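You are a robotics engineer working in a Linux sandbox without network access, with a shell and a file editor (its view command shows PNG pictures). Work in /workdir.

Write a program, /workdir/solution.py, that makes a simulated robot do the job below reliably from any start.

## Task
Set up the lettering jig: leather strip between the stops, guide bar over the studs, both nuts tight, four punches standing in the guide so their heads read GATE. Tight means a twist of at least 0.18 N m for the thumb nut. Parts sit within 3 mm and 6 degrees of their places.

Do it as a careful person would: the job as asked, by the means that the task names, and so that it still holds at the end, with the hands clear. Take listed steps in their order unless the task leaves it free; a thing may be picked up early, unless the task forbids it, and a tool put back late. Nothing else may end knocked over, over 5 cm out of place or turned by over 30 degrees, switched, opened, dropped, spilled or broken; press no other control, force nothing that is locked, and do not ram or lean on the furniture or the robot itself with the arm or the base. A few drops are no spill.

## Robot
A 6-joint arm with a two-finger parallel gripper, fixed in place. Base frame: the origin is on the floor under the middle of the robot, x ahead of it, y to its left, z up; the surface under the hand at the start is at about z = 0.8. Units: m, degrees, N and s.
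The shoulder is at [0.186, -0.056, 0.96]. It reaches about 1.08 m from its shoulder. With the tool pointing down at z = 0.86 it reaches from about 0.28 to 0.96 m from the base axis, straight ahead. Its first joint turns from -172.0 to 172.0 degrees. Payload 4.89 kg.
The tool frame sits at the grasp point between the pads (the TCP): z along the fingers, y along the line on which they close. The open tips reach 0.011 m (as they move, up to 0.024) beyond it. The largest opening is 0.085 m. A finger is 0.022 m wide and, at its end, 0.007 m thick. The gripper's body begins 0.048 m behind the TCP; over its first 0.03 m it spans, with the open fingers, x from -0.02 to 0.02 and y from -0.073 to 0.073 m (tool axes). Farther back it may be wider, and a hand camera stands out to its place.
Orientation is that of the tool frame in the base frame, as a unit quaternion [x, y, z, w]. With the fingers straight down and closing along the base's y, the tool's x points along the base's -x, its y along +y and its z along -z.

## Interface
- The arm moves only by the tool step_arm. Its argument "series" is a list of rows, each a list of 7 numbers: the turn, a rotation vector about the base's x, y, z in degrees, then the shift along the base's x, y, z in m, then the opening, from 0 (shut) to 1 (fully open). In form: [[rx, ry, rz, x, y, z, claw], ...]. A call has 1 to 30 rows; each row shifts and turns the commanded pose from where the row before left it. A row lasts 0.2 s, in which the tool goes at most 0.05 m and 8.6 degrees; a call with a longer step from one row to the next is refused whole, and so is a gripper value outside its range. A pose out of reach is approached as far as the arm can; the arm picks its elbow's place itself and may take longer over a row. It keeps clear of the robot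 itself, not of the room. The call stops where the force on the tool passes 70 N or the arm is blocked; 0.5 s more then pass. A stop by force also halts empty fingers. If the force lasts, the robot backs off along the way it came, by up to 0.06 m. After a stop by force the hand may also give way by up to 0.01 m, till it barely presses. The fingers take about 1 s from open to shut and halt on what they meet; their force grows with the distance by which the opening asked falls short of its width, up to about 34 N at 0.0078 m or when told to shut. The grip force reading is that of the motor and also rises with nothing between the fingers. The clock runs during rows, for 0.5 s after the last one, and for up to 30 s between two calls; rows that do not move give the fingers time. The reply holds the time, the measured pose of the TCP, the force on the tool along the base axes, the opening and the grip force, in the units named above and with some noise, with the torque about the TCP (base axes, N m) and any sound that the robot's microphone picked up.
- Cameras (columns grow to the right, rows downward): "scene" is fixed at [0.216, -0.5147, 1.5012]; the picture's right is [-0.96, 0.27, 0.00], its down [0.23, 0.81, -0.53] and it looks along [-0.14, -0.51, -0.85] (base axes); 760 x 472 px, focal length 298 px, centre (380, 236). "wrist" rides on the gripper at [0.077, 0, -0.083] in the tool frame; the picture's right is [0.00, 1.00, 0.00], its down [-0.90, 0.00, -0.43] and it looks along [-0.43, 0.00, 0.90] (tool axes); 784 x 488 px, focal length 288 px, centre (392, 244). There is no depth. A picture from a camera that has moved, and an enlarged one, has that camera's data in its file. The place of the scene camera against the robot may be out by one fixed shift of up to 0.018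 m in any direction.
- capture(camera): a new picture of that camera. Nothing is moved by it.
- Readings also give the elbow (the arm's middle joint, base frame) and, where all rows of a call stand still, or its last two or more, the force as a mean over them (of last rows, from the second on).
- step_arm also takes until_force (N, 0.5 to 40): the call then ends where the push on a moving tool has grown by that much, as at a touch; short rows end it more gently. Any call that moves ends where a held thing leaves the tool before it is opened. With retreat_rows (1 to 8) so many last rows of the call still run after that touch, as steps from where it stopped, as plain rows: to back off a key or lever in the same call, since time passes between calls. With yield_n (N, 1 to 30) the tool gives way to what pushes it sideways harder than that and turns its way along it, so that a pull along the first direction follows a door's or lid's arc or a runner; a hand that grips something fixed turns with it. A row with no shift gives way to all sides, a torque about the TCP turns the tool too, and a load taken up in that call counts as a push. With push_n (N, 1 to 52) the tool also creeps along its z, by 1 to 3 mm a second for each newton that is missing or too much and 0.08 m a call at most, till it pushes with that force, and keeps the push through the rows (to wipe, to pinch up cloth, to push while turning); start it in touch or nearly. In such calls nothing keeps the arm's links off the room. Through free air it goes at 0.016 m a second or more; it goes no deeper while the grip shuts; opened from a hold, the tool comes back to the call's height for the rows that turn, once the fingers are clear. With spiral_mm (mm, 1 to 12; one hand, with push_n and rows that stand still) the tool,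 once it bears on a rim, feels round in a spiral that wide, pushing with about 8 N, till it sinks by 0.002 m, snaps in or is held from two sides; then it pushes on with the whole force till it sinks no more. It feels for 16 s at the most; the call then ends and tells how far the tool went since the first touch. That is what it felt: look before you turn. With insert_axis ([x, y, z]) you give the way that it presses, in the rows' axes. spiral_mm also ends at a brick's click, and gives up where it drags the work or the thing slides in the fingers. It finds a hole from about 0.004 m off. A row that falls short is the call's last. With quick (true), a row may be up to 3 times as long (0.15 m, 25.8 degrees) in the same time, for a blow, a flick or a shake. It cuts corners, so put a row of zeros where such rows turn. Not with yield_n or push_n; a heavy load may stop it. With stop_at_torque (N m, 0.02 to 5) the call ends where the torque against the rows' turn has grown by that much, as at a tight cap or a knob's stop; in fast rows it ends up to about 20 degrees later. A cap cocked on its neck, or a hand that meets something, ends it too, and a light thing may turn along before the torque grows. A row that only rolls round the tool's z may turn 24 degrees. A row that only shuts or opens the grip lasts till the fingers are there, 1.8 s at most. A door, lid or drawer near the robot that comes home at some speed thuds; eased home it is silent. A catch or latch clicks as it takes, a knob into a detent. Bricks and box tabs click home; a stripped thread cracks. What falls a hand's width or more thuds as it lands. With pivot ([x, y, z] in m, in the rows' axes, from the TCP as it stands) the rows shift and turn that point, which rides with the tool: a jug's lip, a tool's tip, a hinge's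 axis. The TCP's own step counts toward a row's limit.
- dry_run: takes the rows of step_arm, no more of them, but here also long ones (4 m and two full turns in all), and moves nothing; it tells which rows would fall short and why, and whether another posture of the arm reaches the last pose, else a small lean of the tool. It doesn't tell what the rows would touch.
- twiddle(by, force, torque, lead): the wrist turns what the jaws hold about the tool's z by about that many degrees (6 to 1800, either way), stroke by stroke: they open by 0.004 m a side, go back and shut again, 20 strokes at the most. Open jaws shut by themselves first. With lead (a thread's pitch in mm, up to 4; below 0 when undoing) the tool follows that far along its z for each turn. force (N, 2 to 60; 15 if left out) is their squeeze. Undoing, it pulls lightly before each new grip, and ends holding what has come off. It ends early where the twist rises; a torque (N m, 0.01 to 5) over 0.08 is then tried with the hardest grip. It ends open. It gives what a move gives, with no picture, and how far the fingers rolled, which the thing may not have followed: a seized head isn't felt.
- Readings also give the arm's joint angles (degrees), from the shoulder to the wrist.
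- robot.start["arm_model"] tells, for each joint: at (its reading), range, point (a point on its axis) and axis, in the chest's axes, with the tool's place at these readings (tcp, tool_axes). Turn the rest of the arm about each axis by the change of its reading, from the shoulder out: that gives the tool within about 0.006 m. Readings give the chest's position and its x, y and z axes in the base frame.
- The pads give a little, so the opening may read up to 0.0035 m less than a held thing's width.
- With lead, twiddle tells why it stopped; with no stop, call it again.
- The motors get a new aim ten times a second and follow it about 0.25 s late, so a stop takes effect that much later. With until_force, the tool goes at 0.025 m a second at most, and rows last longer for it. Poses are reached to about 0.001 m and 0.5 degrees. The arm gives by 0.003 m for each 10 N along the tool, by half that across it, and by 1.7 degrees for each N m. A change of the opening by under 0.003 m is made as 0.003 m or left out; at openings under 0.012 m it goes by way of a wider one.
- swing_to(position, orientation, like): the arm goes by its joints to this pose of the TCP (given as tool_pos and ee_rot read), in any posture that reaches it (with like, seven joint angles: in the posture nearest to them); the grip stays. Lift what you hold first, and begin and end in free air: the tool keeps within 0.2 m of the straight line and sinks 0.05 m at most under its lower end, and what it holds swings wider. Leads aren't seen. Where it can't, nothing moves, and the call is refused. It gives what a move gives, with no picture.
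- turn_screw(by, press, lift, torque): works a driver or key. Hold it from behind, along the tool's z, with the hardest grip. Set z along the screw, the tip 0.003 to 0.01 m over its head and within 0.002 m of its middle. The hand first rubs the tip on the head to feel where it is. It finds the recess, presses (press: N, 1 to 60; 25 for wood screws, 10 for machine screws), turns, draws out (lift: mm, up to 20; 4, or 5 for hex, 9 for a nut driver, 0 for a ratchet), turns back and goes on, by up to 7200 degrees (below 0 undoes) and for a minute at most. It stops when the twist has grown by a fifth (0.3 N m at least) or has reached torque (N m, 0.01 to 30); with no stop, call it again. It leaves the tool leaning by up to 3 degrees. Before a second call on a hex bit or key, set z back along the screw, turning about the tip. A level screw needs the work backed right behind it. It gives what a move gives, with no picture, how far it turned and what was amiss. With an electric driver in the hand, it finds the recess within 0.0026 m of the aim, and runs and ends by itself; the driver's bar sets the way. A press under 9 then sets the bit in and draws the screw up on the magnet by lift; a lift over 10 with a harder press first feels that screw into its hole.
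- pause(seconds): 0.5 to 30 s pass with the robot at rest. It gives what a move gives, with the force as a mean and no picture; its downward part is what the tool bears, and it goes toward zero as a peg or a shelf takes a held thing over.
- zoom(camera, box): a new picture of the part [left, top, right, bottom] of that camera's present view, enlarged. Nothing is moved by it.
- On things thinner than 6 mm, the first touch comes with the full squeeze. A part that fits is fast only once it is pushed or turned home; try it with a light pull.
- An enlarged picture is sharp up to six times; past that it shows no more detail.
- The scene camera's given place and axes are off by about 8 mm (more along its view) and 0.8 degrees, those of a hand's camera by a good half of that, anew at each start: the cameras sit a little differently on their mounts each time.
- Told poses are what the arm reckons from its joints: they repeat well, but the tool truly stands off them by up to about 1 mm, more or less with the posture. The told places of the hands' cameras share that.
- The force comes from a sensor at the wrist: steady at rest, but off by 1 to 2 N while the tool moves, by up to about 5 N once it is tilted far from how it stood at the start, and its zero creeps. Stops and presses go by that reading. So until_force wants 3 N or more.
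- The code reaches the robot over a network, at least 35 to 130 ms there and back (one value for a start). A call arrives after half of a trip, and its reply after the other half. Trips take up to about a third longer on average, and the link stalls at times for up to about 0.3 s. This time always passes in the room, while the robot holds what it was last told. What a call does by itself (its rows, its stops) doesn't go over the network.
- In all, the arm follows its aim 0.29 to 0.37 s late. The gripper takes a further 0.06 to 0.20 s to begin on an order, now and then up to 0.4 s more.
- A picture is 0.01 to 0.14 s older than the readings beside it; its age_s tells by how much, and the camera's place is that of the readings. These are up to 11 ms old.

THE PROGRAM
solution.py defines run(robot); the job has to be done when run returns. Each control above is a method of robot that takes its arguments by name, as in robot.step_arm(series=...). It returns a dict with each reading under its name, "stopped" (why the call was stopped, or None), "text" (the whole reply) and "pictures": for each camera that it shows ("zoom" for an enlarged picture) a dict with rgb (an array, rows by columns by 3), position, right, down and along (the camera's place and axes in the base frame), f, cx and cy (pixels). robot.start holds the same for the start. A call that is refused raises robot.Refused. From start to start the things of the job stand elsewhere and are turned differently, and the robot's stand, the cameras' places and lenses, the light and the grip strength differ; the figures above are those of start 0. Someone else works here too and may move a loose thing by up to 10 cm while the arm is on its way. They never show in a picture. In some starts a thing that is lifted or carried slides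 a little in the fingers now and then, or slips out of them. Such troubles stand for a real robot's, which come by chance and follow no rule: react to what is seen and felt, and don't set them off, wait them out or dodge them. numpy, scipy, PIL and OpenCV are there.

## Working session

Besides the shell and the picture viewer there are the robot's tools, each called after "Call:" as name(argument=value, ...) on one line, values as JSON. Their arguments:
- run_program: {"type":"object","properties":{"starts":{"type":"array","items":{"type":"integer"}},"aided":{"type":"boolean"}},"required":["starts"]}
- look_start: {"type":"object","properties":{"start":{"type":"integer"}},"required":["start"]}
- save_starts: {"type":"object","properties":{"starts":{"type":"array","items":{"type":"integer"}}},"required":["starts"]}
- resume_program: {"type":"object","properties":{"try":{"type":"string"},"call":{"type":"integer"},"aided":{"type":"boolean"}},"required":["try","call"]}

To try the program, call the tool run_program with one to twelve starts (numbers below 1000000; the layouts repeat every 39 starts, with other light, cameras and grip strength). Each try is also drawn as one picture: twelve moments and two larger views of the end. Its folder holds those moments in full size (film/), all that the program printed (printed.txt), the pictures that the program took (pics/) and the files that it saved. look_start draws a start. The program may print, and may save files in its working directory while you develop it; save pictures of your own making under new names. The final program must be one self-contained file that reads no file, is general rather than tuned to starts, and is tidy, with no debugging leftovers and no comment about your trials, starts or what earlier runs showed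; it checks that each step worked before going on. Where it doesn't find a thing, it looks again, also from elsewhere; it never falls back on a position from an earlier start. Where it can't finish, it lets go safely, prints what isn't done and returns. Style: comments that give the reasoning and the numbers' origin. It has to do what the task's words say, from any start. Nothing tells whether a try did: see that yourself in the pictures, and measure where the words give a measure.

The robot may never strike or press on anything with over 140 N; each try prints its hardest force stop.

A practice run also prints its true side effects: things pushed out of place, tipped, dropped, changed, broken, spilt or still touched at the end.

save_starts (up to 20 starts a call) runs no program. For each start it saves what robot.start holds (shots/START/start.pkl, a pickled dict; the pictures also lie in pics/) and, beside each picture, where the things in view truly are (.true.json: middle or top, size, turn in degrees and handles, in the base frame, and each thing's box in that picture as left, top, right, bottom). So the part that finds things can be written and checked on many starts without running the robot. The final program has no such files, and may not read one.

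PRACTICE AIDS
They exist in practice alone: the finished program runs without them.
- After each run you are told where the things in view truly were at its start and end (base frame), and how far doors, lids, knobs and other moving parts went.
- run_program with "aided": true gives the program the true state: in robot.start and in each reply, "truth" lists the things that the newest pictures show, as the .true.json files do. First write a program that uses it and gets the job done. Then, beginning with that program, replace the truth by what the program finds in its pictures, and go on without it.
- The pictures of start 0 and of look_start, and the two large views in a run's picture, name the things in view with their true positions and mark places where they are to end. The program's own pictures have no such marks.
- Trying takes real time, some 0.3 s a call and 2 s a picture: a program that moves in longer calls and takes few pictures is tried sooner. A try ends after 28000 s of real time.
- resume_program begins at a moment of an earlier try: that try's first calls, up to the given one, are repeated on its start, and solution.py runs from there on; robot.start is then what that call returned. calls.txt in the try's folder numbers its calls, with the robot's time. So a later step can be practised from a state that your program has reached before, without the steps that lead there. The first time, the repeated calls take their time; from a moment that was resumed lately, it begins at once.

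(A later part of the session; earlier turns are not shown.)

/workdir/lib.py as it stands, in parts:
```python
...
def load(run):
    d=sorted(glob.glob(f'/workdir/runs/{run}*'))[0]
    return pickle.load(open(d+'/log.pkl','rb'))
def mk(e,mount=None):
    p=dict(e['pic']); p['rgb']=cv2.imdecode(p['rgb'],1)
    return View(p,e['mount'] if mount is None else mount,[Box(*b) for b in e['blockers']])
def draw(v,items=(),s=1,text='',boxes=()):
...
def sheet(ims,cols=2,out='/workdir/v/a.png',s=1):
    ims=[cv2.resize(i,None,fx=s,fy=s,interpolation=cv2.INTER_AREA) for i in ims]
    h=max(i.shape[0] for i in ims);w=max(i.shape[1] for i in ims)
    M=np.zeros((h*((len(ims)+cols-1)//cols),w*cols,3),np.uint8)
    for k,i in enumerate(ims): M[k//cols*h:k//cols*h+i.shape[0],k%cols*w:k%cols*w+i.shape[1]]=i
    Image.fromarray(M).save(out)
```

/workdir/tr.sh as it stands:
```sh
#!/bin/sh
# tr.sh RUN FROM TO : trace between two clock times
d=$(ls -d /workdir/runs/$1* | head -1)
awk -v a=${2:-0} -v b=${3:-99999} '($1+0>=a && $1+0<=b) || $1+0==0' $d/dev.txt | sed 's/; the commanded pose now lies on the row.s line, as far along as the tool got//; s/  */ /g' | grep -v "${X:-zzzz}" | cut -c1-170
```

```bash
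cd /workdir && X='letter\|A_JIG\|offset\|NO\|rummage' ./tr.sh 028_start24 400 800 | cut -c1-120 | awk '!(/fallen/ && $1==p){print} {p=$1}'; echo; X='letter\|A_JIG\|offset\|NO\|rummage' ./tr.sh 028_start56 735 795 | cut -c1-120
```

```text
 432.4 fallen [103, 104, 105] A_NUT OK [267.3 -770.2 812.2 y136.5 t90.3] s0.72 350
 444.2 fallen [106, 107, 108] A_NUT OK [267.4 -769.9 812.7 y134.0 t89.4] s0.77 350
 464.2 meas [114, 115] A_BAR OK [348.9 -600.5 819.0 y-12.1 t0.5] s0.96 656 d0.4
 468.7 meas [116, 117] A_NUT OK [276.4 -585.2 842.8 y98.6 t1.4] s0.95 212 d0.2
 468.7 == start_nut second nut
 482.2 took second nut [ 83.6 37.6 -38.5 0.2 8. -20. ] w16.1 [-84.14 -39.14 125.33] 16+12 l0 T89 AUX
 482.2 > park [267.5 -769.9 812.6 y133.8 t89.2]
 482.2 > set_down [458.8 -477.6 814.3 y-15.0 t90.0] [267.5 -769.9 812.6 y133.8 t89.2]
 491.3 held 118 [ 84.3 37.5 -38.7 1.1 9. -18. ] [0.77] 0.78
 497.0 stop: r16: touch [454.8 -486.7 832.7 y-14.3 t179.5] [0.2, -0.2, 1.6] w16.1
 498.3 stop: r3: touch [454.8 -486.7 832.7 y-14.3 t179.5] [0.6, -0.5, 1.5] w16.1
 498.3 > let_go [458.3 -478.3 814.7 y-15.1 t90.0]
 512.4 fallen [119, 120, 121] A_NUT OK [456.9 -479.1 812.9 y-14.9 t90.0] s0.82 382
 522.3 stop: r13: touch [448.9 -505.2 839.5 y75.2 t125.1] [-1.1, -0.2, -1.4] w39.3
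 523.4 stop: r2: touch [448.9 -505.4 839.5 y75.2 t125.1] [-0.8, -0.5, -1.2] w39.3
 523.4 !! the fingers met something on the way down ['start_nut', 'fetch', 'tumble', 'take', 'reach_down'] [448.9 -505.4
 537.0 meas [124, 125] A_BAR OK [348.6 -600.3 819.3 y-12.1 t0.9] s0.95 654 d0.3
 537.0 == set_aside bar
 549.3 took bar [ 0. -0. -180. 0.6 -0. -28. ] w29.9 [-75.93 -63.79 249.6 ] 30+12 l0 T0 
 549.3 > park [348.5 -600.5 819.3 y-12.1 t0.3]
 549.3 > set_down [120.0 -536.0 800.0 y-15.0 t0.0] [348.5 -600.5 819.3 y-12.1 t0.3]
 555.3 held 126 [ 4.5 0.4 179.9 -0.6 0.7 -28.3] [0.94] 0.94
 560.5 stop: r16: touch [121.9 -535.1 828.8 y164.9 t177.1] [0.2, -0.2, -1.1] w29.9
 561.7 stop: r3: touch [122.0 -535.2 828.7 y164.9 t177.1] [0.7, -0.4, -0.9] w29.9
 561.7 > let_go [121.0 -536.0 800.4 y-15.1 t0.5]
 571.6 search jig
 609.1 meas [139, 140] A_BAR OK [121.1 -535.3 800.1 y-15.0 t0.8] s0.90 728 d0.8
 614.8 meas [141, 142] A_STRIP OK [315.6 -592.1 814.6 y167.1 t0.3] s0.97 240 d0.9
 614.8 == lay_bar bar
 626.7 took bar [ 0. -0. -180. 0.1 -0. -28. ] w29.9 [-97.89 -82.87 381.04] 30+12 l0 T0 
 634.0 held 143 [ 0.4 0.3 179.9 -0.1 0.6 -28. ] [0.91] 0.91
 634.0 refit [143] jig_edges [ 0. 0. 0.1 0.1 -0.2 0. ] s0.94 81
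 635.1 hover [ -0. 0.4 -0. 0.1 -0.6 -37.5]
 640.3 stop: r21: touch [315.1 -592.2 847.4 y167.1 t179.2] [0.4, 0.5, -0.6] w29.9
 640.3 lowered True gap 0.5 [-0. 0.5 -0. -0.3 -0.5 -0.5]
 640.3 > let_go [314.7 -592.8 819.4 y-12.9 t0.5]
 653.6 meas [146, 147] A_BAR OK [314.5 -592.0 819.3 y-13.0 t0.9] s0.95 651 d0.8
 653.6 == set_aside bar
 665.4 took bar [ 0. -0. -180. 0.3 -0. -28.7] w29.9 [-78.74 -65.76 271.1 ] 30+12 l0 T0 
 665.4 > park [314.5 -591.9 819.3 y-13.2 t0.3]
 665.4 > set_down [104.0 -440.0 800.0 y-15.0 t0.0] [314.5 -591.9 819.3 y-13.2 t0.3]
 672.0 held 148 [ -4.2 -0.3 -179.8 -0.6 1. -29.6] [0.94] 0.94
 677.1 stop: r16: touch [104.4 -439.1 829.4 y164.6 t177.0] [0.1, 0.2, -0.1] w29.9
 678.3 stop: r3: touch [104.5 -439.2 829.4 y164.6 t177.0] [0.5, 0.3, -0.6] w29.9
 678.3 > let_go [103.3 -440.1 799.8 y-15.3 t0.3]
 688.2 search jig
 719.9 == lay_strip strip
 730.7 stop: r4: touch [315.2 -592.3 840.9 y167.4 t179.8] [0.2, 0.3, 1.4] w43.2
 732.0 stop: r2: touch [315.2 -592.3 840.9 y167.4 t179.8] [0.3, 0.2, 1.7] w43.2
 732.0 !! the fingers met something on the way down ['lay_strip', 'fetch', 'take', 'reach_down'] [315.2 -592.3 840.9 y16
 744.4 search strip
 753.9 fallen [165, 166, 167] A_STRIP OK [289.8 -572.9 816.1 y167.2 t7.5] s0.98 449
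 764.2 meas [168, 169] A_STRIP OK [289.8 -573.3 815.1 y167.2 t0.3] s0.99 300 d0.4
 772.8 == lay_bar bar
 778.4 meas [173, 174] A_BAR OK [103.7 -439.0 800.1 y-15.3 t0.6] s0.89 728 d1.1
 789.5 took bar [ -0. -0. -180. -0.1 -0. -28.3] w29.9 [-101.99 -86.71 478.21] 30+12 l0 T0 
 796.4 held 175 [ 0.5 0.3 179.9 -0.5 0.7 -28.4] [0.9] 0.9
 796.4 refit [175] jig_edges [ 0. 0. 0. 0.1 -0.4 0. ] s0.94 83

 745.0 took T [ 0. 55. -0. -25.6 -0. -43. ] w14.0 [ 38.38 -115.74 388.19] 14+12 l35 T90 AUX
 745.0 > set_down [247.8 502.6 800.0 y-30.1 t0.0] [221.8 517.8 807.3 y155.3 t90.3]
 749.0 held 156 [ -0.1 54.7 0.2 -27.7 0. -43.9] [0.91] 0.91
 754.1 stop: r16: touch [231.1 512.0 847.0 y-30.2 t125.2] [-1.1, -0.5, 0.7] w14.0
 755.2 stop: r3: touch [231.1 512.0 847.0 y-30.3 t125.3] [-1.0, -0.6, 0.8] w14.0
 755.2 > let_go [248.3 502.2 799.0 y-29.9 t0.0]
 765.4 meas [157, 158] A_PUNCH OK [249.5 502.1 800.0 y-29.8 t0.0] s0.99 96 d1.2
 775.0 took T [ 0. -0. -179.8 -0.4 -0. -73.4] w14.0 [ 54.87 -5.13 369.28] 14+12 l0 T0 AUX
 775.0 > park [248.9 502.2 800.0 y60.5 t0.2]
 775.0 > set_down [248.0 488.0 800.0 y30.0 t0.0] [248.9 502.2 800.0 y60.5 t0.2]
 777.8 held 159 [ 1.2 -0.7 -179.8 -0.6 -0.3 -74.6] [0.92] 0.92
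 783.5 !! the desk is not felt where it should be ['stand_punch', 'fetch', 'park', 'set_down'] [246.3 487.9 864.2 y-150.
 783.5 > park [248.0 488.6 789.6 y30.2 t0.2]
 783.5 > set_down [312.0 504.0 800.0 y45.0 t0.0] [248.0 488.6 789.6 y30.2 t0.2]
 786.6 held 160 [ -13.8 -0.8 -179.2 -6.6 -0.2 -76.5] [0.47] 0.75
 793.3 !! the desk is not felt where it should be ['park', 'set_down'] [314.8 508.1 866.0 y-135.1 t171.1]
 793.3 > park [311.6 503.9 789.4 y45.2 t0.2]
 793.3 > set_down [344.0 440.0 800.0 y45.0 t0.0] [311.6 503.9 789.4 y45.2 t0.2]
```

```bash
cd /workdir && cat > /tmp/t.py <<'E'
from lib import *
ims=[]
for r,ids in (('028_start56',(159,160,161)),('028_start24',(121,124,146))):
    L,_=load(r)
    for i in ids:
        e=L[i]; v=mk(e); f=max(e['fits'],key=lambda f:f[3],default=None)
        ims.append(draw(v,[(globals()[f[0]],f[2])],1,str(i)+' %.2f'%f[3]))
        print(i,[(t['name'][:8],np.round(np.array(t.get('centre',t.get('middle',0)))*1e3,1),t.get('tilt')) for t in e['truth'] or [] if ('punch' in t['name'] and r[-2:]=='56') or (r[-2:]=='24' and t['name'] in('guide bar','lettering jig','thumb nut'))])
sheet(ims,3,s=.55)
E
python3 /tmp/t.py; X='letter\|NO\|rummage' ./tr.sh 028_start24 524 538; X='letter\|NO\|rummage' ./tr.sh 028_start24 641 654;  X='letter\|A_JIG\|offset\|NO\|rummage' ./tr.sh 028_start56 794 895 | cut -c1-120
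```

```text
159 [('letter p', array([343., 677., 849.]), 0), ('letter p', array([327., 656., 849.]), 0), ('letter p', array([247., 488., 856.]), 1), ('letter p', array([132., 808., 835.]), 0), ('punch ra', array([160., 789., 810.]), 0)]
160 [('letter p', array([343., 677., 849.]), 0), ('letter p', array([327., 656., 849.]), 0), ('letter p', array([311., 503., 868.]), 1), ('letter p', array([132., 808., 835.]), 0)]
161 [('letter p', array([343., 677., 849.]), 0), ('letter p', array([327., 656., 849.]), 0), ('letter p', array([344., 440., 870.]), 10), ('letter p', array([132., 808., 835.]), 0)]
121 [('letterin', array([ 349., -601.,  826.]), 0), ('guide ba', array([ 349., -600.,  828.]), 0), ('thumb nu', array([ 277., -586.,  851.]), 0), ('thumb nu', array([ 455., -487.,  813.]), 90)]
124 [('letterin', array([ 349., -601.,  826.]), 0), ('guide ba', array([ 349., -600.,  828.]), 0), ('thumb nu', array([ 277., -586.,  851.]), 0), ('thumb nu', array([ 455., -487.,  813.]), 90)]
146 [('letterin', array([ 316., -592.,  826.]), 0), ('guide ba', array([ 315., -592.,  828.]), 0), ('thumb nu', array([ 243., -576.,  851.]), 0), ('thumb nu', array([ 455., -487.,  813.]), 90)]
 532.5 meas [122, 123] A_JIG OK [349.2 -600.9 799.0 y-12.0 t0.0] s0.90 391 d0.2
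 537.0 meas [124, 125] A_BAR OK [348.6 -600.3 819.3 y-12.1 t0.9] s0.95 654 d0.3
 537.0 offset [0.83 1.22 0.13 0.92]
 537.0 == set_aside bar
 649.2 meas [144, 145] A_JIG OK [315.3 -592.2 798.9 y-13.0 t0.0] s0.89 388 d0.5
 653.6 meas [146, 147] A_BAR OK [314.5 -592.0 819.3 y-13.0 t0.9] s0.95 651 d0.8
 653.6 offset [0.79 1.4 0.03 0.87]
 653.6 == set_aside bar
 796.6 held 161 [ -14.9 -1.2 -179.1 -6.3 -0.1 -75.2] [0.78] 0.8
 803.1 !! the desk is not felt where it should be ['park', 'set_down'] [347.0 444.6 865.6 y-135.2 t170.5]
 803.1 > park [343.2 439.5 790.4 y45.2 t0.0]
 803.1 > set_down [360.0 376.0 800.0 y45.0 t0.0] [343.2 439.5 790.4 y45.2 t0.0]
 806.1 held 162 [ -15.1 -1.8 -179. -5.7 -0.4 -74.5] [0.7] 0.7
 812.7 !! the desk is not felt where it should be ['park', 'set_down'] [363.6 381.5 866.0 y-135.2 t170.2]
 812.7 > park [359.6 375.6 791.6 y45.3 t0.2]
 812.7 > set_down [296.0 312.0 800.0 y-15.0 t0.0] [359.6 375.6 791.6 y45.3 t0.2]
 816.3 held 163 [ -14.9 -2.1 -178.9 -5.7 -0.3 -74.3] [0.72] 0.74
```

View /workdir/v/a.png

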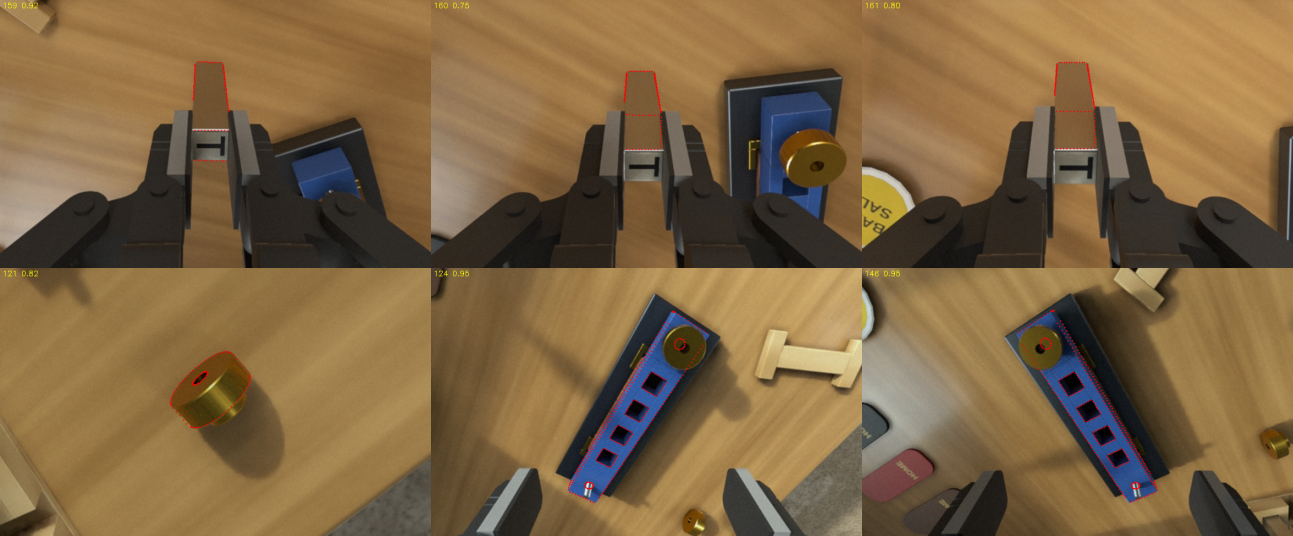

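```bash
cd /workdir && ls && wc -l src/*.py && cat build.sh && cat src/a_base.py
```

```text
__pycache__
build.sh
dev0.py
dr.sh
drops.py
e1.py
e2.py
e3.py
e4.py
e5.py
ed.py
ev.sh
exp1.py
exp2.py
exp3.py
lib.py
m2.py
meas.py
mont.py
ortho.py
pics
runs
sh.py
sheet.py
shots
show.py
solution.py
src
src_011
src_018
src_019
src_027
start0
t1.py
t10.py
t11.py
t12.py
t2.py
t20.py
t3.py
t30.py
t31.py
t32.py
t33.py
t34.py
t35.py
t36.py
t37.py
t38.py
t4.py
t40.py
t41.py
t42.py
t43.py
t44.py
t45.py
t5.py
t6.py
t7.py
t8.py
t9.py
tab.py
tr.sh
v
x_d.py
x_drop.py
x_r.py
x_s.py
x_tight.py
   259 src/a_base.py
   341 src/b_parts.py
   366 src/c_find.py
   220 src/d_hand.py
   296 src/e_bench.py
   393 src/f_handle.py
   254 src/g_job.py
    74 src/z_dev.py
  2203 total
#!/bin/sh
cd /workdir; if [ "$1" = final ]; then cat src/[a-y]_*.py > solution.py; else cat src/[a-z]_*.py "$@" > solution.py; fi; python3 -m py_compile solution.py && wc -l solution.py
"""Sets up the lettering jig: strip, guide bar, two thumb nuts, punches reading GATE.

Lengths are in metres, angles in degrees, poses are 4 x 4 matrices.
"""
import copy
import itertools
import re
from collections import Counter, namedtuple
from contextlib import suppress

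import cv2
import numpy as np
from scipy.spatial.transform import Rotation

MM = 1e-3
DESK = 0.8                      # height of the desk, from the task's description


# ---------------------------------------------------------------- geometry

def pose(position=(0, 0, 0), rotation=None):
    T = np.eye(4)
    T[:3, 3] = position
    if rotation is not None:
        T[:3, :3] = rotation
    return T


def turn(rx=0.0, ry=0.0, rz=0.0):
    return pose(rotation=Rotation.from_rotvec([rx, ry, rz], degrees=True).as_matrix())


def shift(x=0.0, y=0.0, z=0.0):
    return pose((x, y, z))


def flat(position, yaw):
    return pose(position) @ turn(rz=yaw)


def downward(position, yaw):
    """Tool pose with the fingers straight down and the camera's side towards yaw."""
    return flat(position, yaw) @ turn(rx=180)


def nudge(v):
    """Pose from a rotation vector (degrees) and a shift (mm)."""
    return pose(np.asarray(v[3:]) * MM) @ turn(*v[:3])


def inv(T):
    return np.linalg.inv(T)


def carry(T, points):
    return np.asarray(points) @ T[:3, :3].T + T[:3, 3]


def unit(v):
    return v / np.linalg.norm(v, axis=-1, keepdims=True)


def wrap(angle, period=360.0):
    return (angle + period / 2) % period - period / 2


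def bearing(v):
    return float(np.degrees(np.arctan2(v[1], v[0])))


def heading(yaw):
    return np.array([np.cos(np.radians(yaw)), np.sin(np.radians(yaw)), 0.0])


def about(pivot, rotation):
    """The motion that turns things about this point."""
    return pose(pivot) @ rotation @ pose(-np.asarray(pivot))


def yaw_of(T):
    return bearing(T[:3, 0])


def tilt_of(T):
    return float(np.degrees(np.arccos(np.clip(T[2, 2], -1, 1))))


def aligned(T, yaw, period):
    """The same pose of a symmetric part, told with its x as near to `yaw` as can be."""
    off = yaw - yaw_of(T)
    return T @ turn(rz=period * round(off / period) if period else off)


def turn_between(A, B):
    """Rotation vector, about the base axes, that takes pose A to pose B."""
    return Rotation.from_matrix(B[:3, :3] @ A[:3, :3].T).as_rotvec(degrees=True)


def swing(a, b):
    """Rotation vector of the shortest turn from direction a to direction b."""
    axis = np.cross(a, b)
    sine = np.linalg.norm(axis)
    return axis / max(sine, 1e-9) * np.degrees(np.arctan2(sine, np.dot(a, b)))


def apart(A, B):
    """Distance between two poses, seen from above."""
    return float(np.linalg.norm(A[:2, 3] - B[:2, 3]))


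Box = namedtuple("Box", "pose lo hi")


def box(lo, hi, at=np.eye(4)):
    """Box from two opposite corners in mm."""
    return Box(at, np.minimum(lo, hi) * MM, np.maximum(lo, hi) * MM)


def placed(T, boxes):
    return [Box(T @ b.pose, b.lo, b.hi) for b in boxes]


def corners(boxes, margin=0.0):
    return np.vstack([carry(b.pose, list(itertools.product(*zip(b.lo - margin, b.hi + margin))))
                      for b in boxes])


def lowest(boxes):
    return corners(boxes)[:, 2].min()


def filled(boxes, step=0.004):
    """Points all through the boxes."""
    grids = [np.meshgrid(*(np.linspace(lo, hi, int((hi - lo) / step) + 2)
                           for lo, hi in zip(b.lo, b.hi))) for b in boxes]
    return np.vstack([carry(b.pose, np.reshape(g, (3, -1)).T) for b, g in zip(boxes, grids)])


def clearance(points, boxes):
    """Each point's distance to the nearest of the boxes; negative inside one."""
    least = np.ones(len(points))
    for b in boxes:
        local = carry(inv(b.pose), points)
        out = np.maximum(b.lo - local, local - b.hi)
        gaps = np.linalg.norm(np.maximum(out, 0), axis=1) + np.minimum(out.max(1), 0)
        least = np.minimum(least, gaps)
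    return least


def hidden(eye, points, boxes):
    """Which points lie behind (or inside) any of the boxes, seen from the eye."""
    out = np.zeros(len(points), bool)
    for b in boxes:
        to_box = inv(b.pose)
        start = carry(to_box, eye)
        ray = carry(to_box, points) - start
        ray[np.abs(ray) < 1e-9] = 1e-9
        # Shrunk a little, so that a box does not hide its own edges.
        t0, t1 = (b.lo + 0.3 * MM - start) / ray, (b.hi - 0.3 * MM - start) / ray
        enter, leave = np.minimum(t0, t1).max(1), np.maximum(t0, t1).min(1)
        out |= (enter < leave) & (enter < 1) & (leave > 0)
    return out


# Maps have cells of 4 mm and go 1.4 m each way from the base; PLAN holds the cells' places.
CELL, CELLS = 0.004, 350
PLAN = np.dstack(np.meshgrid(*[np.arange(-CELLS, CELLS + 1) * CELL] * 2, [DESK], indexing="ij"))


def cells_of(points):
    index = np.rint(points[..., :2] / CELL).astype(int).clip(-CELLS, CELLS) + CELLS
    return index[..., 0], index[..., 1]


def relief(boxes, floor=DESK):
    """Map of the boxes' heights."""
    heights = np.full(PLAN.shape[:2], floor, np.float32)
    if boxes:
        points = filled(boxes, 0.003)
        np.maximum.at(heights, cells_of(points), points[:, 2])
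    return heights


def room_in(free):
    """Map of the distance to the nearest cell that is not free."""
    return cv2.distanceTransform(free.astype(np.uint8), cv2.DIST_L2, 5) * CELL


def enclosed(area):
    """Map of the convex hull of an area."""
    hull = cv2.convexHull(np.argwhere(area)[:, ::-1].astype(np.int32))
    return cv2.fillConvexPoly(np.zeros(area.shape, np.uint8), hull, 1) > 0


def widened(image, cells):
    return cv2.dilate(image, cv2.getStructuringElement(cv2.MORPH_ELLIPSE, (2 * cells + 1,) * 2))


# ---------------------------------------------------------------- pictures

class View:
    """A picture with its camera. `mount` corrects the camera's told place."""

    def __init__(self, picture, mount=np.eye(4), blockers=()):
        axes = np.column_stack([picture["right"], picture["down"], picture["along"]])
        self.told = pose(picture["position"], Rotation.from_matrix(axes).as_matrix())
        self.camera = self.told @ mount
        self.f = float(picture["f"])
        # cx and cy count from the picture's corner, array indices from a pixel's middle.
        self.centre = np.array([picture["cx"], picture["cy"]]) - 0.5
        self.rgb = np.asarray(picture["rgb"], np.float32)
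        self.smooth = cv2.GaussianBlur(self.rgb, (0, 0), 0.8)
        self.size = np.array(self.rgb.shape[1::-1])
        self.blockers = list(blockers)

    @property
    def eye(self):
        return self.camera[:3, 3]

    def behind(self, boxes):
        """The same view, knowing that these boxes hide things too."""
        view = copy.copy(self)
        view.blockers = self.blockers + list(boxes)
        return view

    def project(self, points):
        q = (np.asarray(points) - self.eye) @ self.camera[:3, :3]
        return q[..., :2] / np.maximum(q[..., 2:], 1e-6) * self.f + self.centre

    def onto(self, pixels, z):
        """Where the rays through these pixels meet the level z."""
        q = (np.asarray(pixels, float) - self.centre) / self.f
        ray = np.concatenate([q, np.ones_like(q[..., :1])], -1) @ self.camera[:3, :3].T
        return self.eye + ray * (z - self.eye[2]) / np.minimum(ray[..., 2:], -1e-6)

    def inside(self, pixels, margin=2):
        return ((pixels >= margin) & (pixels < self.size - margin)).all(-1)

    def sees(self, points):
        return self.inside(self.project(points)) & ~hidden(self.eye, points, self.blockers)

    def sample(self, pixels):
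        grid = np.clip(pixels, -9, 9999).astype(np.float32).reshape(len(pixels), -1, 2)
        colours = cv2.remap(self.smooth, grid, None, cv2.INTER_LINEAR,
                            borderMode=cv2.BORDER_REPLICATE)
        return colours.reshape(*pixels.shape[:-1], 3)

    def colours(self, points):
        """Colours at those of the points that are in sight."""
        points = points[self.sees(points)]
        return self.sample(self.project(points)) if len(points) else np.zeros((0, 3))

    def pixel_size(self, point):
        return float(np.linalg.norm(point - self.eye)) / self.f


def blueness(rgb):
    """Over 0.25 on the guide bar's paint, around 0 on grey and negative on wood."""
    return (rgb[..., 2] - np.maximum(rgb[..., 0], rgb[..., 1])) / (rgb[..., 2] + 20)
```

```bash
cd /workdir && cat src/d_hand.py src/e_bench.py
```

```text
# ---------------------------------------------------------------- the hand

MAX_OPENING = 0.085
# The arm's build, from robot.start["arm_model"]: where its first axis meets the shoulder's
# level, how far the wrist stands to the side of that, upper arm plus forearm, the link
# between the two first wrist joints, and the way from there to the TCP.
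SHOULDER = np.array([0.06, 0.0, 0.96])
SIDEWAYS, ARM, WRIST_LINK, TOOL = 0.134, 0.817, 0.1, 0.242
SPARE_REACH = 0.008             # keeps the elbow bent by some 16 degrees
FIRST_LIMIT = 107               # further round, dry_run has the arm meet the robot's body


class Trouble(Exception):
    """A step did not work; the message says what was seen or felt."""


class Slip(Trouble):
    """The load has left the fingers."""


class OutOfReach(Trouble):
    """The arm has stopped short of where it was sent."""


Posture = namedtuple("Posture", "first last spare wrist")


def posture(T):
    """The first and the last joint's angle at tool pose T, the reach to spare, and the
    places of the three wrist joints.

    The last joint reads 0 with the camera towards the robot; its range ends at 175.
    """
    wrist = carry(T, [0, 0, -TOOL]) - SHOULDER
    first = bearing(wrist) - np.degrees(np.arcsin(min(SIDEWAYS / np.hypot(*wrist[:2]), 1)))
    side = heading(first + 90)
    link = unit(np.cross(T[:3, 2], side))
    last = np.degrees(np.arctan2(link @ T[:3, 1], -link @ T[:3, 0]))
    joints = np.cumsum([wrist, -WRIST_LINK * link, -SIDEWAYS * side], 0)
    return Posture(first, last, ARM - np.linalg.norm(joints[2]), joints + SHOULDER)


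def is_easy(p):
    return abs(p.first) < FIRST_LIMIT + 2 and abs(p.last) < 165 and p.spare > SPARE_REACH


def yaw_for(point, last=0.0):
    """The yaw of the downward tool over this point at which the last joint reads `last`."""
    return posture(downward(point, 0)).first + 180 - last


def reachable(T, pivot):
    """Pose T, leant about the pivot until the wrist is near enough and not too far round."""
    outward = bearing(pivot - SHOULDER)
    for _ in range(19):
        p = posture(T)
        if p.spare < SPARE_REACH:
            T = about(pivot, turn(*(2 * heading(outward - 90)))) @ T
        elif abs(p.first) > FIRST_LIMIT:
            T = about(pivot, turn(*(2 * np.sign(p.first) * heading(outward)))) @ T
        else:
            break
    return T


def tip_reach(opening):
    """How far the fingertips stand beyond the TCP: they swing on 57 mm links."""
    return np.sqrt(0.0571 ** 2 - (opening / 2 - 0.0049) ** 2) - 0.0321


def finger_boxes(opening):
    """The fingers and their links in the tool frame, a little generously."""
    w, tip = opening / 2 / MM, tip_reach(opening) / MM
    boxes = []
    for s in (1, -1):
        boxes += [box((-12, s * (w - 0.6), tip + 0.6), (12, s * (w + 8.5), tip - 39)),
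                  box((-15, s * (w + 4), tip - 16), (15, s * (w + 15), tip - 45)),
                  box((-20, s * (w + 1), tip - 35), (20, s * (w + 30), tip - 70))]
    return boxes


# The gripper's body and the camera.
HOUSING = [box((-38, -65, -48), (38, 65, -100)), box((52, -25, -68), (104, 25, -120))]


def hand_boxes(opening):
    return finger_boxes(opening) + HOUSING


class Hand:
    """The arm, its gripper and its camera."""

    def __init__(self, robot):
        self.robot = robot
        self.note(robot.start)
        self.aim = self.pose                # the commanded pose
        self.grip = 1.0                     # the commanded opening, 0 to 1
        self.mount = np.eye(4)              # the camera's error on its mount
        self.wide = View(robot.start["pictures"]["wrist"])
        self.camera = inv(self.pose) @ self.wide.told

    def note(self, reply):
        self.pose = pose(reply["tool_pos"], Rotation.from_quat(reply["ee_rot"]).as_matrix())
        self.opening = reply["grip_width"]
        self.stopped = reply["stopped"] or ""

    def step(self, rows, **options):
        reply = self.robot.step_arm(series=[[*map(float, r), self.grip] for r in rows], **options)
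        self.note(reply)
        short = "out of reach" in reply["text"]
        if self.stopped or short or "push_n" in options:
            self.aim = self.pose
        if "held thing left" in self.stopped:
            raise Slip("a part slipped out of the fingers")
        if short:
            raise OutOfReach("the arm cannot get there")

    def way_to(self, goal, stride):
        """Poses along the straight way. The tool leans straight over too, and rolls in the
        direction that the last joint's range allows."""
        start, end = posture(self.aim), posture(goal)
        lean = swing(self.aim[:3, 2], goal[:3, 2])
        roll = end.last - start.last - wrap(end.first - start.first)
        roll += wrap(yaw_of(inv(turn(*lean) @ self.aim) @ goal) - roll)
        way = goal[:3, 3] - self.aim[:3, 3]
        # A row may turn by 8.6 degrees.
        n = np.ceil(max(np.linalg.norm(way) / stride, np.linalg.norm([roll, *lean]) / 8.4, 1))
        return [pose(way * share) @ about(self.aim[:3, 3], turn(*(lean * share)))
                @ self.aim @ turn(rz=roll * share) for share in np.arange(1, n + 1) / n]

    def follow(self, way, **options):
        """Goes through the poses, one a row; gives whether it got there without a stop."""
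        rows = [[*turn_between(a, b), *(b - a)[:3, 3]] for a, b in zip([self.aim] + way, way)]
        for k in range(0, len(rows), 30):
            self.step(rows[k:k + 30], **options)
            if self.stopped:
                return False
        self.aim = way[-1]
        return True

    def fly(self, way):
        """A way through free air; the still row at its end lets the arm catch up."""
        if not self.follow(way + way[-1:]):
            raise Trouble(f"the arm was stopped ({self.stopped})")

    def move(self, goal, stride=0.035):
        self.fly(self.way_to(goal, stride))

    def feel(self, goal, force=4.0, stride=0.005):
        """A slow move that ends at a touch; gives whether there was one."""
        return not self.follow(self.way_to(goal, stride), until_force=force)

    def sink(self, goal, short=0.0025):
        """Feels its way down; gives whether it came within `short` of the goal's height.
        The force reading wavers, so a touch counts only if it is felt again."""
        for _ in range(2):
            if self.pose[2, 3] > goal[2, 3] + 0.007 and self.feel(shift(z=0.006) @ goal):
                continue
            self.settle(shift(z=0.006) @ goal, 0.7)
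            if not self.feel(goal, stride=0.002) or self.pose[2, 3] < goal[2, 3] + short:
                return True
        return False

    def touch_down(self, goal):
        """Feels its way down; gives whether it was stopped twice at the same height."""
        height = np.inf
        while self.feel(goal, stride=0.002):
            if height - self.pose[2, 3] < 0.0015:
                return True
            height = self.pose[2, 3]
        return False

    def settle(self, goal, within=0.5):
        """The joints stick and slip by up to a millimetre, differently at each move: so the
        rest of the way is asked for again until the tool stands `within` so many mm."""
        for _ in range(4):
            if apart(self.pose, goal) < within * MM and abs(turn_between(self.pose, goal)[2]) < 0.4:
                return
            self.aim = self.pose
            self.move(goal)

    def set_opening(self, opening):
        grip = float(np.clip(opening / MAX_OPENING, 0, 1))
        if grip != self.grip:
            self.grip = grip
            self.step([np.zeros(6)])

    def twiddle(self, by, torque, pitch):
        """Turns a nut; gives the twist that stopped it (0 if none did) and the degrees rolled."""
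        reply = self.robot.twiddle(by=float(by), force=15, torque=torque, lead=pitch)
        self.note(reply)
        self.aim, self.grip = self.pose, min(self.opening / MAX_OPENING, 1.0)
        if "hold nothing" in self.stopped:
            raise Trouble("there is no nut between the fingers")
        short = re.search(r"at about ([\d.]+) N m", self.stopped)
        twist = float(short[1]) if short else torque * ("twist" in self.stopped)
        return twist, abs(reply["fingers rolled"])

    def viewpoint(self, target, yaw, distance):
        """Tool pose from which the camera, on the side towards yaw, looks at the target."""
        in_tool = carry(self.camera, [0, 0, distance])
        return reachable(downward(target, yaw) @ pose(-in_tool), target)

    def look(self, points=None):
        """A wrist picture, enlarged as far as it still shows these points."""
        if points is None:
            picture = self.robot.capture(camera="wrist")["pictures"]["wrist"]
        else:
            self.wide.camera = self.pose @ self.camera @ self.mount
            size = self.wide.size
            pixels = np.clip(self.wide.project(points), 0, size)
            # Enlarging more than six times shows no more detail.
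            share = np.clip((np.ptp(pixels, axis=0) / size).max(), 1 / 6, 0.99)
            corner = np.clip((pixels.min(0) + pixels.max(0) - share * size) / 2,
                             0, (1 - share) * size)
            frame = [float(v) for v in (*corner, *(corner + share * size))]
            picture = self.robot.zoom(camera="wrist", box=frame)["pictures"]["zoom"]
        return View(picture, self.mount, placed(self.pose, finger_boxes(self.opening)))


# ---------------------------------------------------------------- finding things on the desk

RACK_BLOCK = block(18, 18, 15)  # the rack, 84 x 84 x 20, is four such, each round a punch's foot
HIGH_VIEW = 0.33                # from so far the hand is over the pencils, wherever a part has rolled

# Maps: where the desk is bare, where nothing unknown can stand high, and how far it is
# from the desk's front edge.
Desk = namedtuple("Desk", "bare low depth")


class Bench:
    """What is known of the things on the desk, and the looking that keeps it true."""

    def __init__(self, robot):
        self.hand = Hand(robot)
        self.where = {}         # name: Seen
        self.fresh = set()      # names of those measured since anything may have moved them
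        self.taken = set()      # names of those that have been in the fingers
        self.lost = {}          # name: the place where it was last seen or held
        self.rack = {}          # letter: the pose of its place in the rack
        self.yaws = {}          # name: the way in which its x last pointed
        self.middle = None      # where to begin a search
        self.desk = None
        self.load = None        # the name of the part in the fingers ...
        self.held = None        # ... and its pose in the tool frame

    # -- room to move in

    def carried(self, tool):
        return Seen(SHAPES[self.load], tool @ self.held)

    def obstacles(self, *but):
        return ([RACK_BLOCK._replace(pose=T) for T in self.rack.values()]
                + [b for name, seen in self.where.items()
                   if name not in but and name != self.load for b in bulk(seen)])

    def raised(self, T):
        """Tool pose T, lifted until the hand clears all parts by 12 mm."""
        level = max([DESK + (RACK_FLOOR + PUNCH[2]) * MM]
                    + [corners([b])[:, 2].max() for b in self.obstacles()]) + 0.012
        for _ in range(3):
            T = shift(z=max(level - lowest(placed(T, hand_boxes(self.hand.opening))), 0)) @ T
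            T = reachable(T, carry(T, [0, 0, 0.04]))
        return T

    def rise(self):
        hand = self.hand
        goal = self.raised(hand.aim)
        climb, leans = goal[2, 3] - hand.aim[2, 3], tilt_of(inv(hand.aim) @ goal) > 0.5
        if leans and climb > 0.002:     # clear of the part before it leans
            with suppress(OutOfReach):
                hand.move(shift(z=min(climb, 0.02)) @ hand.aim)
        if leans or climb > 0.002:
            hand.move(goal)

    def travel(self, goal):
        """Takes the empty hand to the goal or, if that lies low, to the clear level over it."""
        self.rise()
        self.hand.move(self.raised(goal))

    def ferry(self, goal):
        """Takes the load to just over the goal. It goes slowly and no higher than it has to,
        so that it comes to no harm and stays near if it falls."""
        hand = self.hand
        # Unknown things between the parts are flat; the highest is the strip's 10 mm rest.
        # The load may slide down by 10 mm in the fingers, and still has to clear them.
        ground = widened(relief(self.obstacles(), DESK + 0.01), 3) + 0.016
        body = filled(hand_boxes(hand.opening) + bulk(self.carried(np.eye(4))), 0.008)
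        way = [hand.aim] + hand.way_to(goal, 0.014)
        levels = []
        for T in way:
            points = carry(T, body)
            levels.append(T[2, 3] + (ground[cells_of(points)] - points[:, 2]).max())
        # The arm cuts corners: it is up a row early, and climbs by 15 mm a row at the most.
        rows = np.arange(len(way))
        levels = (levels - 0.015 * np.maximum(np.abs(rows - rows[:, None]) - 1, 0)).max(1)
        way = [reachable(shift(z=level - T[2, 3]) @ T, T[:3, 3]) for T, level in zip(way, levels)]
        hand.fly(hand.way_to(way[0], 0.012) + way)

    # -- looking

    def look(self, points, *subjects):
        """A picture of the points; all known things but its subjects may be in the way."""
        blockers = self.obstacles(*subjects)
        if self.load and self.load not in subjects:
            blockers += bulk(self.carried(self.hand.pose))
        return self.hand.look(points).behind(blockers)

    def face(self, target, yaw, distance, aside=0.0):
        """Turns the camera on the target. If the arm stops short, the view from there has to do."""
        self.rise()
        self.hand.set_opening(MAX_OPENING)
        with suppress(OutOfReach):
            self.travel(self.hand.viewpoint(target, yaw, distance) @ shift(y=aside))

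    def look_round(self, name, points, target, distance, yaws):
        """Pictures of the points from several sides, the nearest side first."""
        views = []
        ends = [abs(wrap(yaw - yaw_of(self.hand.aim))) for yaw in (yaws[0], yaws[-1])]
        for yaw in yaws if ends[0] < ends[1] else yaws[::-1]:
            self.face(target, yaw, distance)
            views.append(self.look(points, name))
        return views

    def outlooks(self, centre):
        """Goes to one place after another from which to see the desk around `centre`."""
        outward = unit((centre - SHOULDER) * [1, 1, 0])
        left = np.cross([0, 0, 1], outward)
        for out, side in ((0.05, 0), (-0.1, 0.17), (-0.1, -0.17), (0.1, 0.15), (0.1, -0.15)):
            target = np.array([*(centre + out * outward + side * left)[:2], DESK])
            target += outward * max(0.58 - np.linalg.norm((target - SHOULDER)[:2]), 0)
            self.face(target, yaw_for(target), 0.44)
            yield self.hand.look(), target

    def twins(self, name):
        """The other known parts that look like this one."""
        return [seen for other, seen in self.where.items()
                if other != name and seen.shape is SHAPES[name]]

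    def remember(self, name, seen):
        if name in ("jig", "bar"):      # alike from both ends: their x is kept the same way round
            seen = Seen(seen.shape, aligned(seen.pose, self.yaws.get(name, 0), 180))
            self.yaws[name] = yaw_of(seen.pose)
        if name in WORD and name not in self.taken and tilt_of(seen.pose) < 3:
            self.note_rack(name, seen.pose)
        self.where[name] = seen

    def note_rack(self, letter, T):
        """A punch that the hand has not touched shows where the rack now is."""
        before = self.rack.setdefault(letter, T)
        if apart(before, T) > 0.008 or abs(turn_between(before, T)[2]) > 12:
            motion = flat((*T[:2, 3], before[2, 3]), yaw_of(T)) @ inv(before)
            self.rack = {other: motion @ place for other, place in self.rack.items()}
            for other in set(self.rack) - self.taken:
                self.where[other] = Seen(A_PUNCH, self.rack[other])
                self.fresh.discard(other)

    def identify(self, name, view, seen):
        """Notes a part that has been measured; gives whether it is the one asked for.
        A standing punch goes by its letter."""
        if seen is None:
            return False
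        found = name
        if seen.shape is A_PUNCH and upright(seen):
            found, T = read_letter(view, seen.pose)
            seen = Seen(A_PUNCH, T)
        if found:
            self.remember(found, seen)
        return found == name

    def spot(self, name, view, centre, radius=0.35):
        """Looks for an upright part in a wide view, and makes sure in enlarged ones."""
        shape = SHAPES[name]
        cell = 0.002 if shape.radius > 0.04 else 0.0012
        found = [Seen(shape, T) for score, T in
                 guesses(view, shape, centre, radius, cell, shape.levels, count=30)
                 if score > 0.52 and 0.3 < apart(T, pose(SHOULDER)) < 1.05
                 and all(apart(T, twin.pose) > 0.014 for twin in self.twins(name))]
        for guess in found[:6]:
            close = self.look(corners(bulk(guess), 0.015), name)
            if self.identify(name, close, measure([close], guess, 0.008)):
                return True
        return False

    def rummage(self, name, place):
        """Looks from three sides for a part that lies anyhow within 0.1 m of the place."""
        shape, centre = SHAPES[name], np.array([*place[:2], DESK + 0.015])
        rim = [centre + (0.11 + shape.radius / 2) * heading(a) for a in range(0, 360, 30)]
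        views = self.look_round(name, np.array(rim), centre, HIGH_VIEW,
                                [yaw_for(centre, last) for last in (-100, 0, 100)])
        twins = [b for twin in self.twins(name) for b in bulk(twin)]
        fits = [measure_fallen(views, shape, T)
                for T in Scatter(views, shape).find(centre, 0.1, self.obstacles(name), twins)]
        found = []
        for _, seen in sorted(filter(None, fits), key=lambda fit: -fit[0]):
            if all(np.linalg.norm(middle_of(seen) - middle_of(other)) > 0.01 for other in found):
                found.append(seen)
        return found[:3]

    def sightings(self, name):
        """Looks further and further afield, and gives what might be the part."""
        if name == "jig" and "bar" in self.where and self.where["bar"].pose[2, 3] > DESK + 0.015:
            bar = self.locate("bar").pose       # it hides much of the jig, but shows where that is
            yield Seen(A_JIG, flat((*bar[:2, 3], DESK), yaw_of(bar)))
        place = self.lost.get(name, self.middle)
        if name in self.lost:
            yield from self.rummage(name, place)
        for view, target in self.outlooks(place):
            if self.spot(name, view, (place + target) / 2):
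                yield self.where[name]
        for way in [np.zeros(3)] + [heading(a) for a in range(0, 360, 60)]:
            yield from self.rummage(name, place + 0.16 * way)

    def inspect(self, name):
        """Measures a part from near by; gives whether it was about where last seen."""
        near = self.where[name]
        shape, points = near.shape, corners(bulk(near), 0.018)
        if upright(near):
            distance = 0.16 + 0.6 * shape.radius
            yaw = yaw_for(top_of(near))
            if shape.radius > 0.04:     # a long part shows best between the fingers
                yaw = yaw_of(aligned(near.pose, yaw, 180))
            views = self.look_round(name, points, top_of(near), distance, [yaw - 30, yaw + 30])
            seen = measure(views, near)
        else:
            target = middle_of(near)
            views = self.look_round(name, points, target, HIGH_VIEW,
                                    [yaw_for(target, last) for last in (-100, 0, 100)])
            _, seen = measure_fallen(views, shape, near.pose) or (0, None)
        return any(self.identify(name, view, seen) for view in views)

    def search(self, name):
        if name in self.where:
            self.lost[name] = middle_of(self.where.pop(name))
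        for guess in self.sightings(name):
            self.where[name] = guess
            if self.inspect(name):
                self.survey()       # much may have changed since the last
                return
            del self.where[name]
        raise Trouble(f"the {name} is nowhere to be seen")

    def locate(self, name):
        """A fresh measure of a part, wherever it now is."""
        before = self.where.get(name)
        if before is None or not (name in self.fresh or self.inspect(name)):
            self.search(name)
        self.fresh.add(name)
        if name == "jig" and before and apart(before.pose, self.where[name].pose) > 0.005:
            for other in set(self.where) - self.fresh:      # what lay on it has gone along
                on_jig = inv(before.pose) @ self.where[other].pose
                if (np.abs(on_jig[:2, 3]) < np.array(PLATE[:2]) * MM).all():
                    self.where[other] = Seen(SHAPES[other], self.where[name].pose @ on_jig)
        return self.where[name]

    # -- getting to know the desk

    def find_bar(self):
        """The bar's blue shows from afar. Failing that, the reach is swept from above."""
        views = [View(picture) for picture in self.hand.robot.start["pictures"].values()]
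        found = [guess for view in views for p in blue_spots(view)
                 for guess in guesses(view, A_BAR, p, 0.03, 0.002, [DESK])]
        # The blue machines at the back of the desk fit its outline by under 0.5.
        spots = [T[:3, 3] for score, T in sorted(found, key=lambda guess: -guess[0]) if score > 0.55]
        first = bearing(self.hand.pose[:3, 3])
        sweep = [heading(np.clip(first + a, -90, 110)) * 0.55 + [0, 0, DESK]
                 for a in (0, 35, -35, 70, -70, 105, -105, 140, -140)]
        for centre in spots[:2] + sweep:
            view, _ = next(self.outlooks(centre))
            if any(self.spot("bar", view, p, 0.03) for p in blue_spots(view)):
                self.middle = self.where["bar"].pose[:3, 3]
                return
        raise Trouble("the guide bar is nowhere to be seen")

    def calibrate(self):
        """The camera sits up to some 8 mm off its told place. Views of the bar from all
        round agree only with the true one."""
        for _ in range(3):
            views, singles = [], []
            for last, distance, side in ((0, 0.30, 0.09), (120, 0.22, 0), (-40, 0.22, -0.06),
                                         (-120, 0.22, 0)):
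                bar = self.where["bar"]
                target = top_of(bar)
                self.face(target, yaw_for(target, last), distance, side)
                views.append(self.look(corners(bulk(bar), 0.025), "bar"))
                singles.append(measure(views[-1:], bar, 0.025))
                if singles[-1] is None:
                    any(self.spot("bar", view, target) for view, _ in self.outlooks(target))
                    break
            else:
                mount, T, error = fit_mount(views, bar_edges, [s.pose for s in singles])
                if error < 0.22:            # mm; a bar that stood still gives about 0.1
                    self.hand.mount = mount
                    self.remember("bar", Seen(A_BAR, T))
                    return
        raise Trouble("the hand's camera could not be calibrated")

    def survey(self):
        """Notes where the parts are and what is round them, so that the hand can keep clear."""
        views = []
        for view, target in itertools.islice(self.outlooks(self.middle), 3):
            views.append(view)
            for name in SHAPES:
                if name not in self.where:
                    self.spot(name, view, target)
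        self.map_desk(views)

    def map_desk(self, views):
        from_parts = room_in(relief(self.obstacles()) < DESK + MM)
        bare = bare_desk(views, (from_parts > 0.015) & (from_parts < 0.035))
        if not bare.any():
            raise Trouble("no bare desk is to be seen")
        aisle = enclosed(bare | (np.linalg.norm(PLAN[..., :2], axis=2) < 0.1)) & ~enclosed(bare)
        self.desk = Desk(bare, bare | aisle | (from_parts < 0.035), room_in(~aisle))
```

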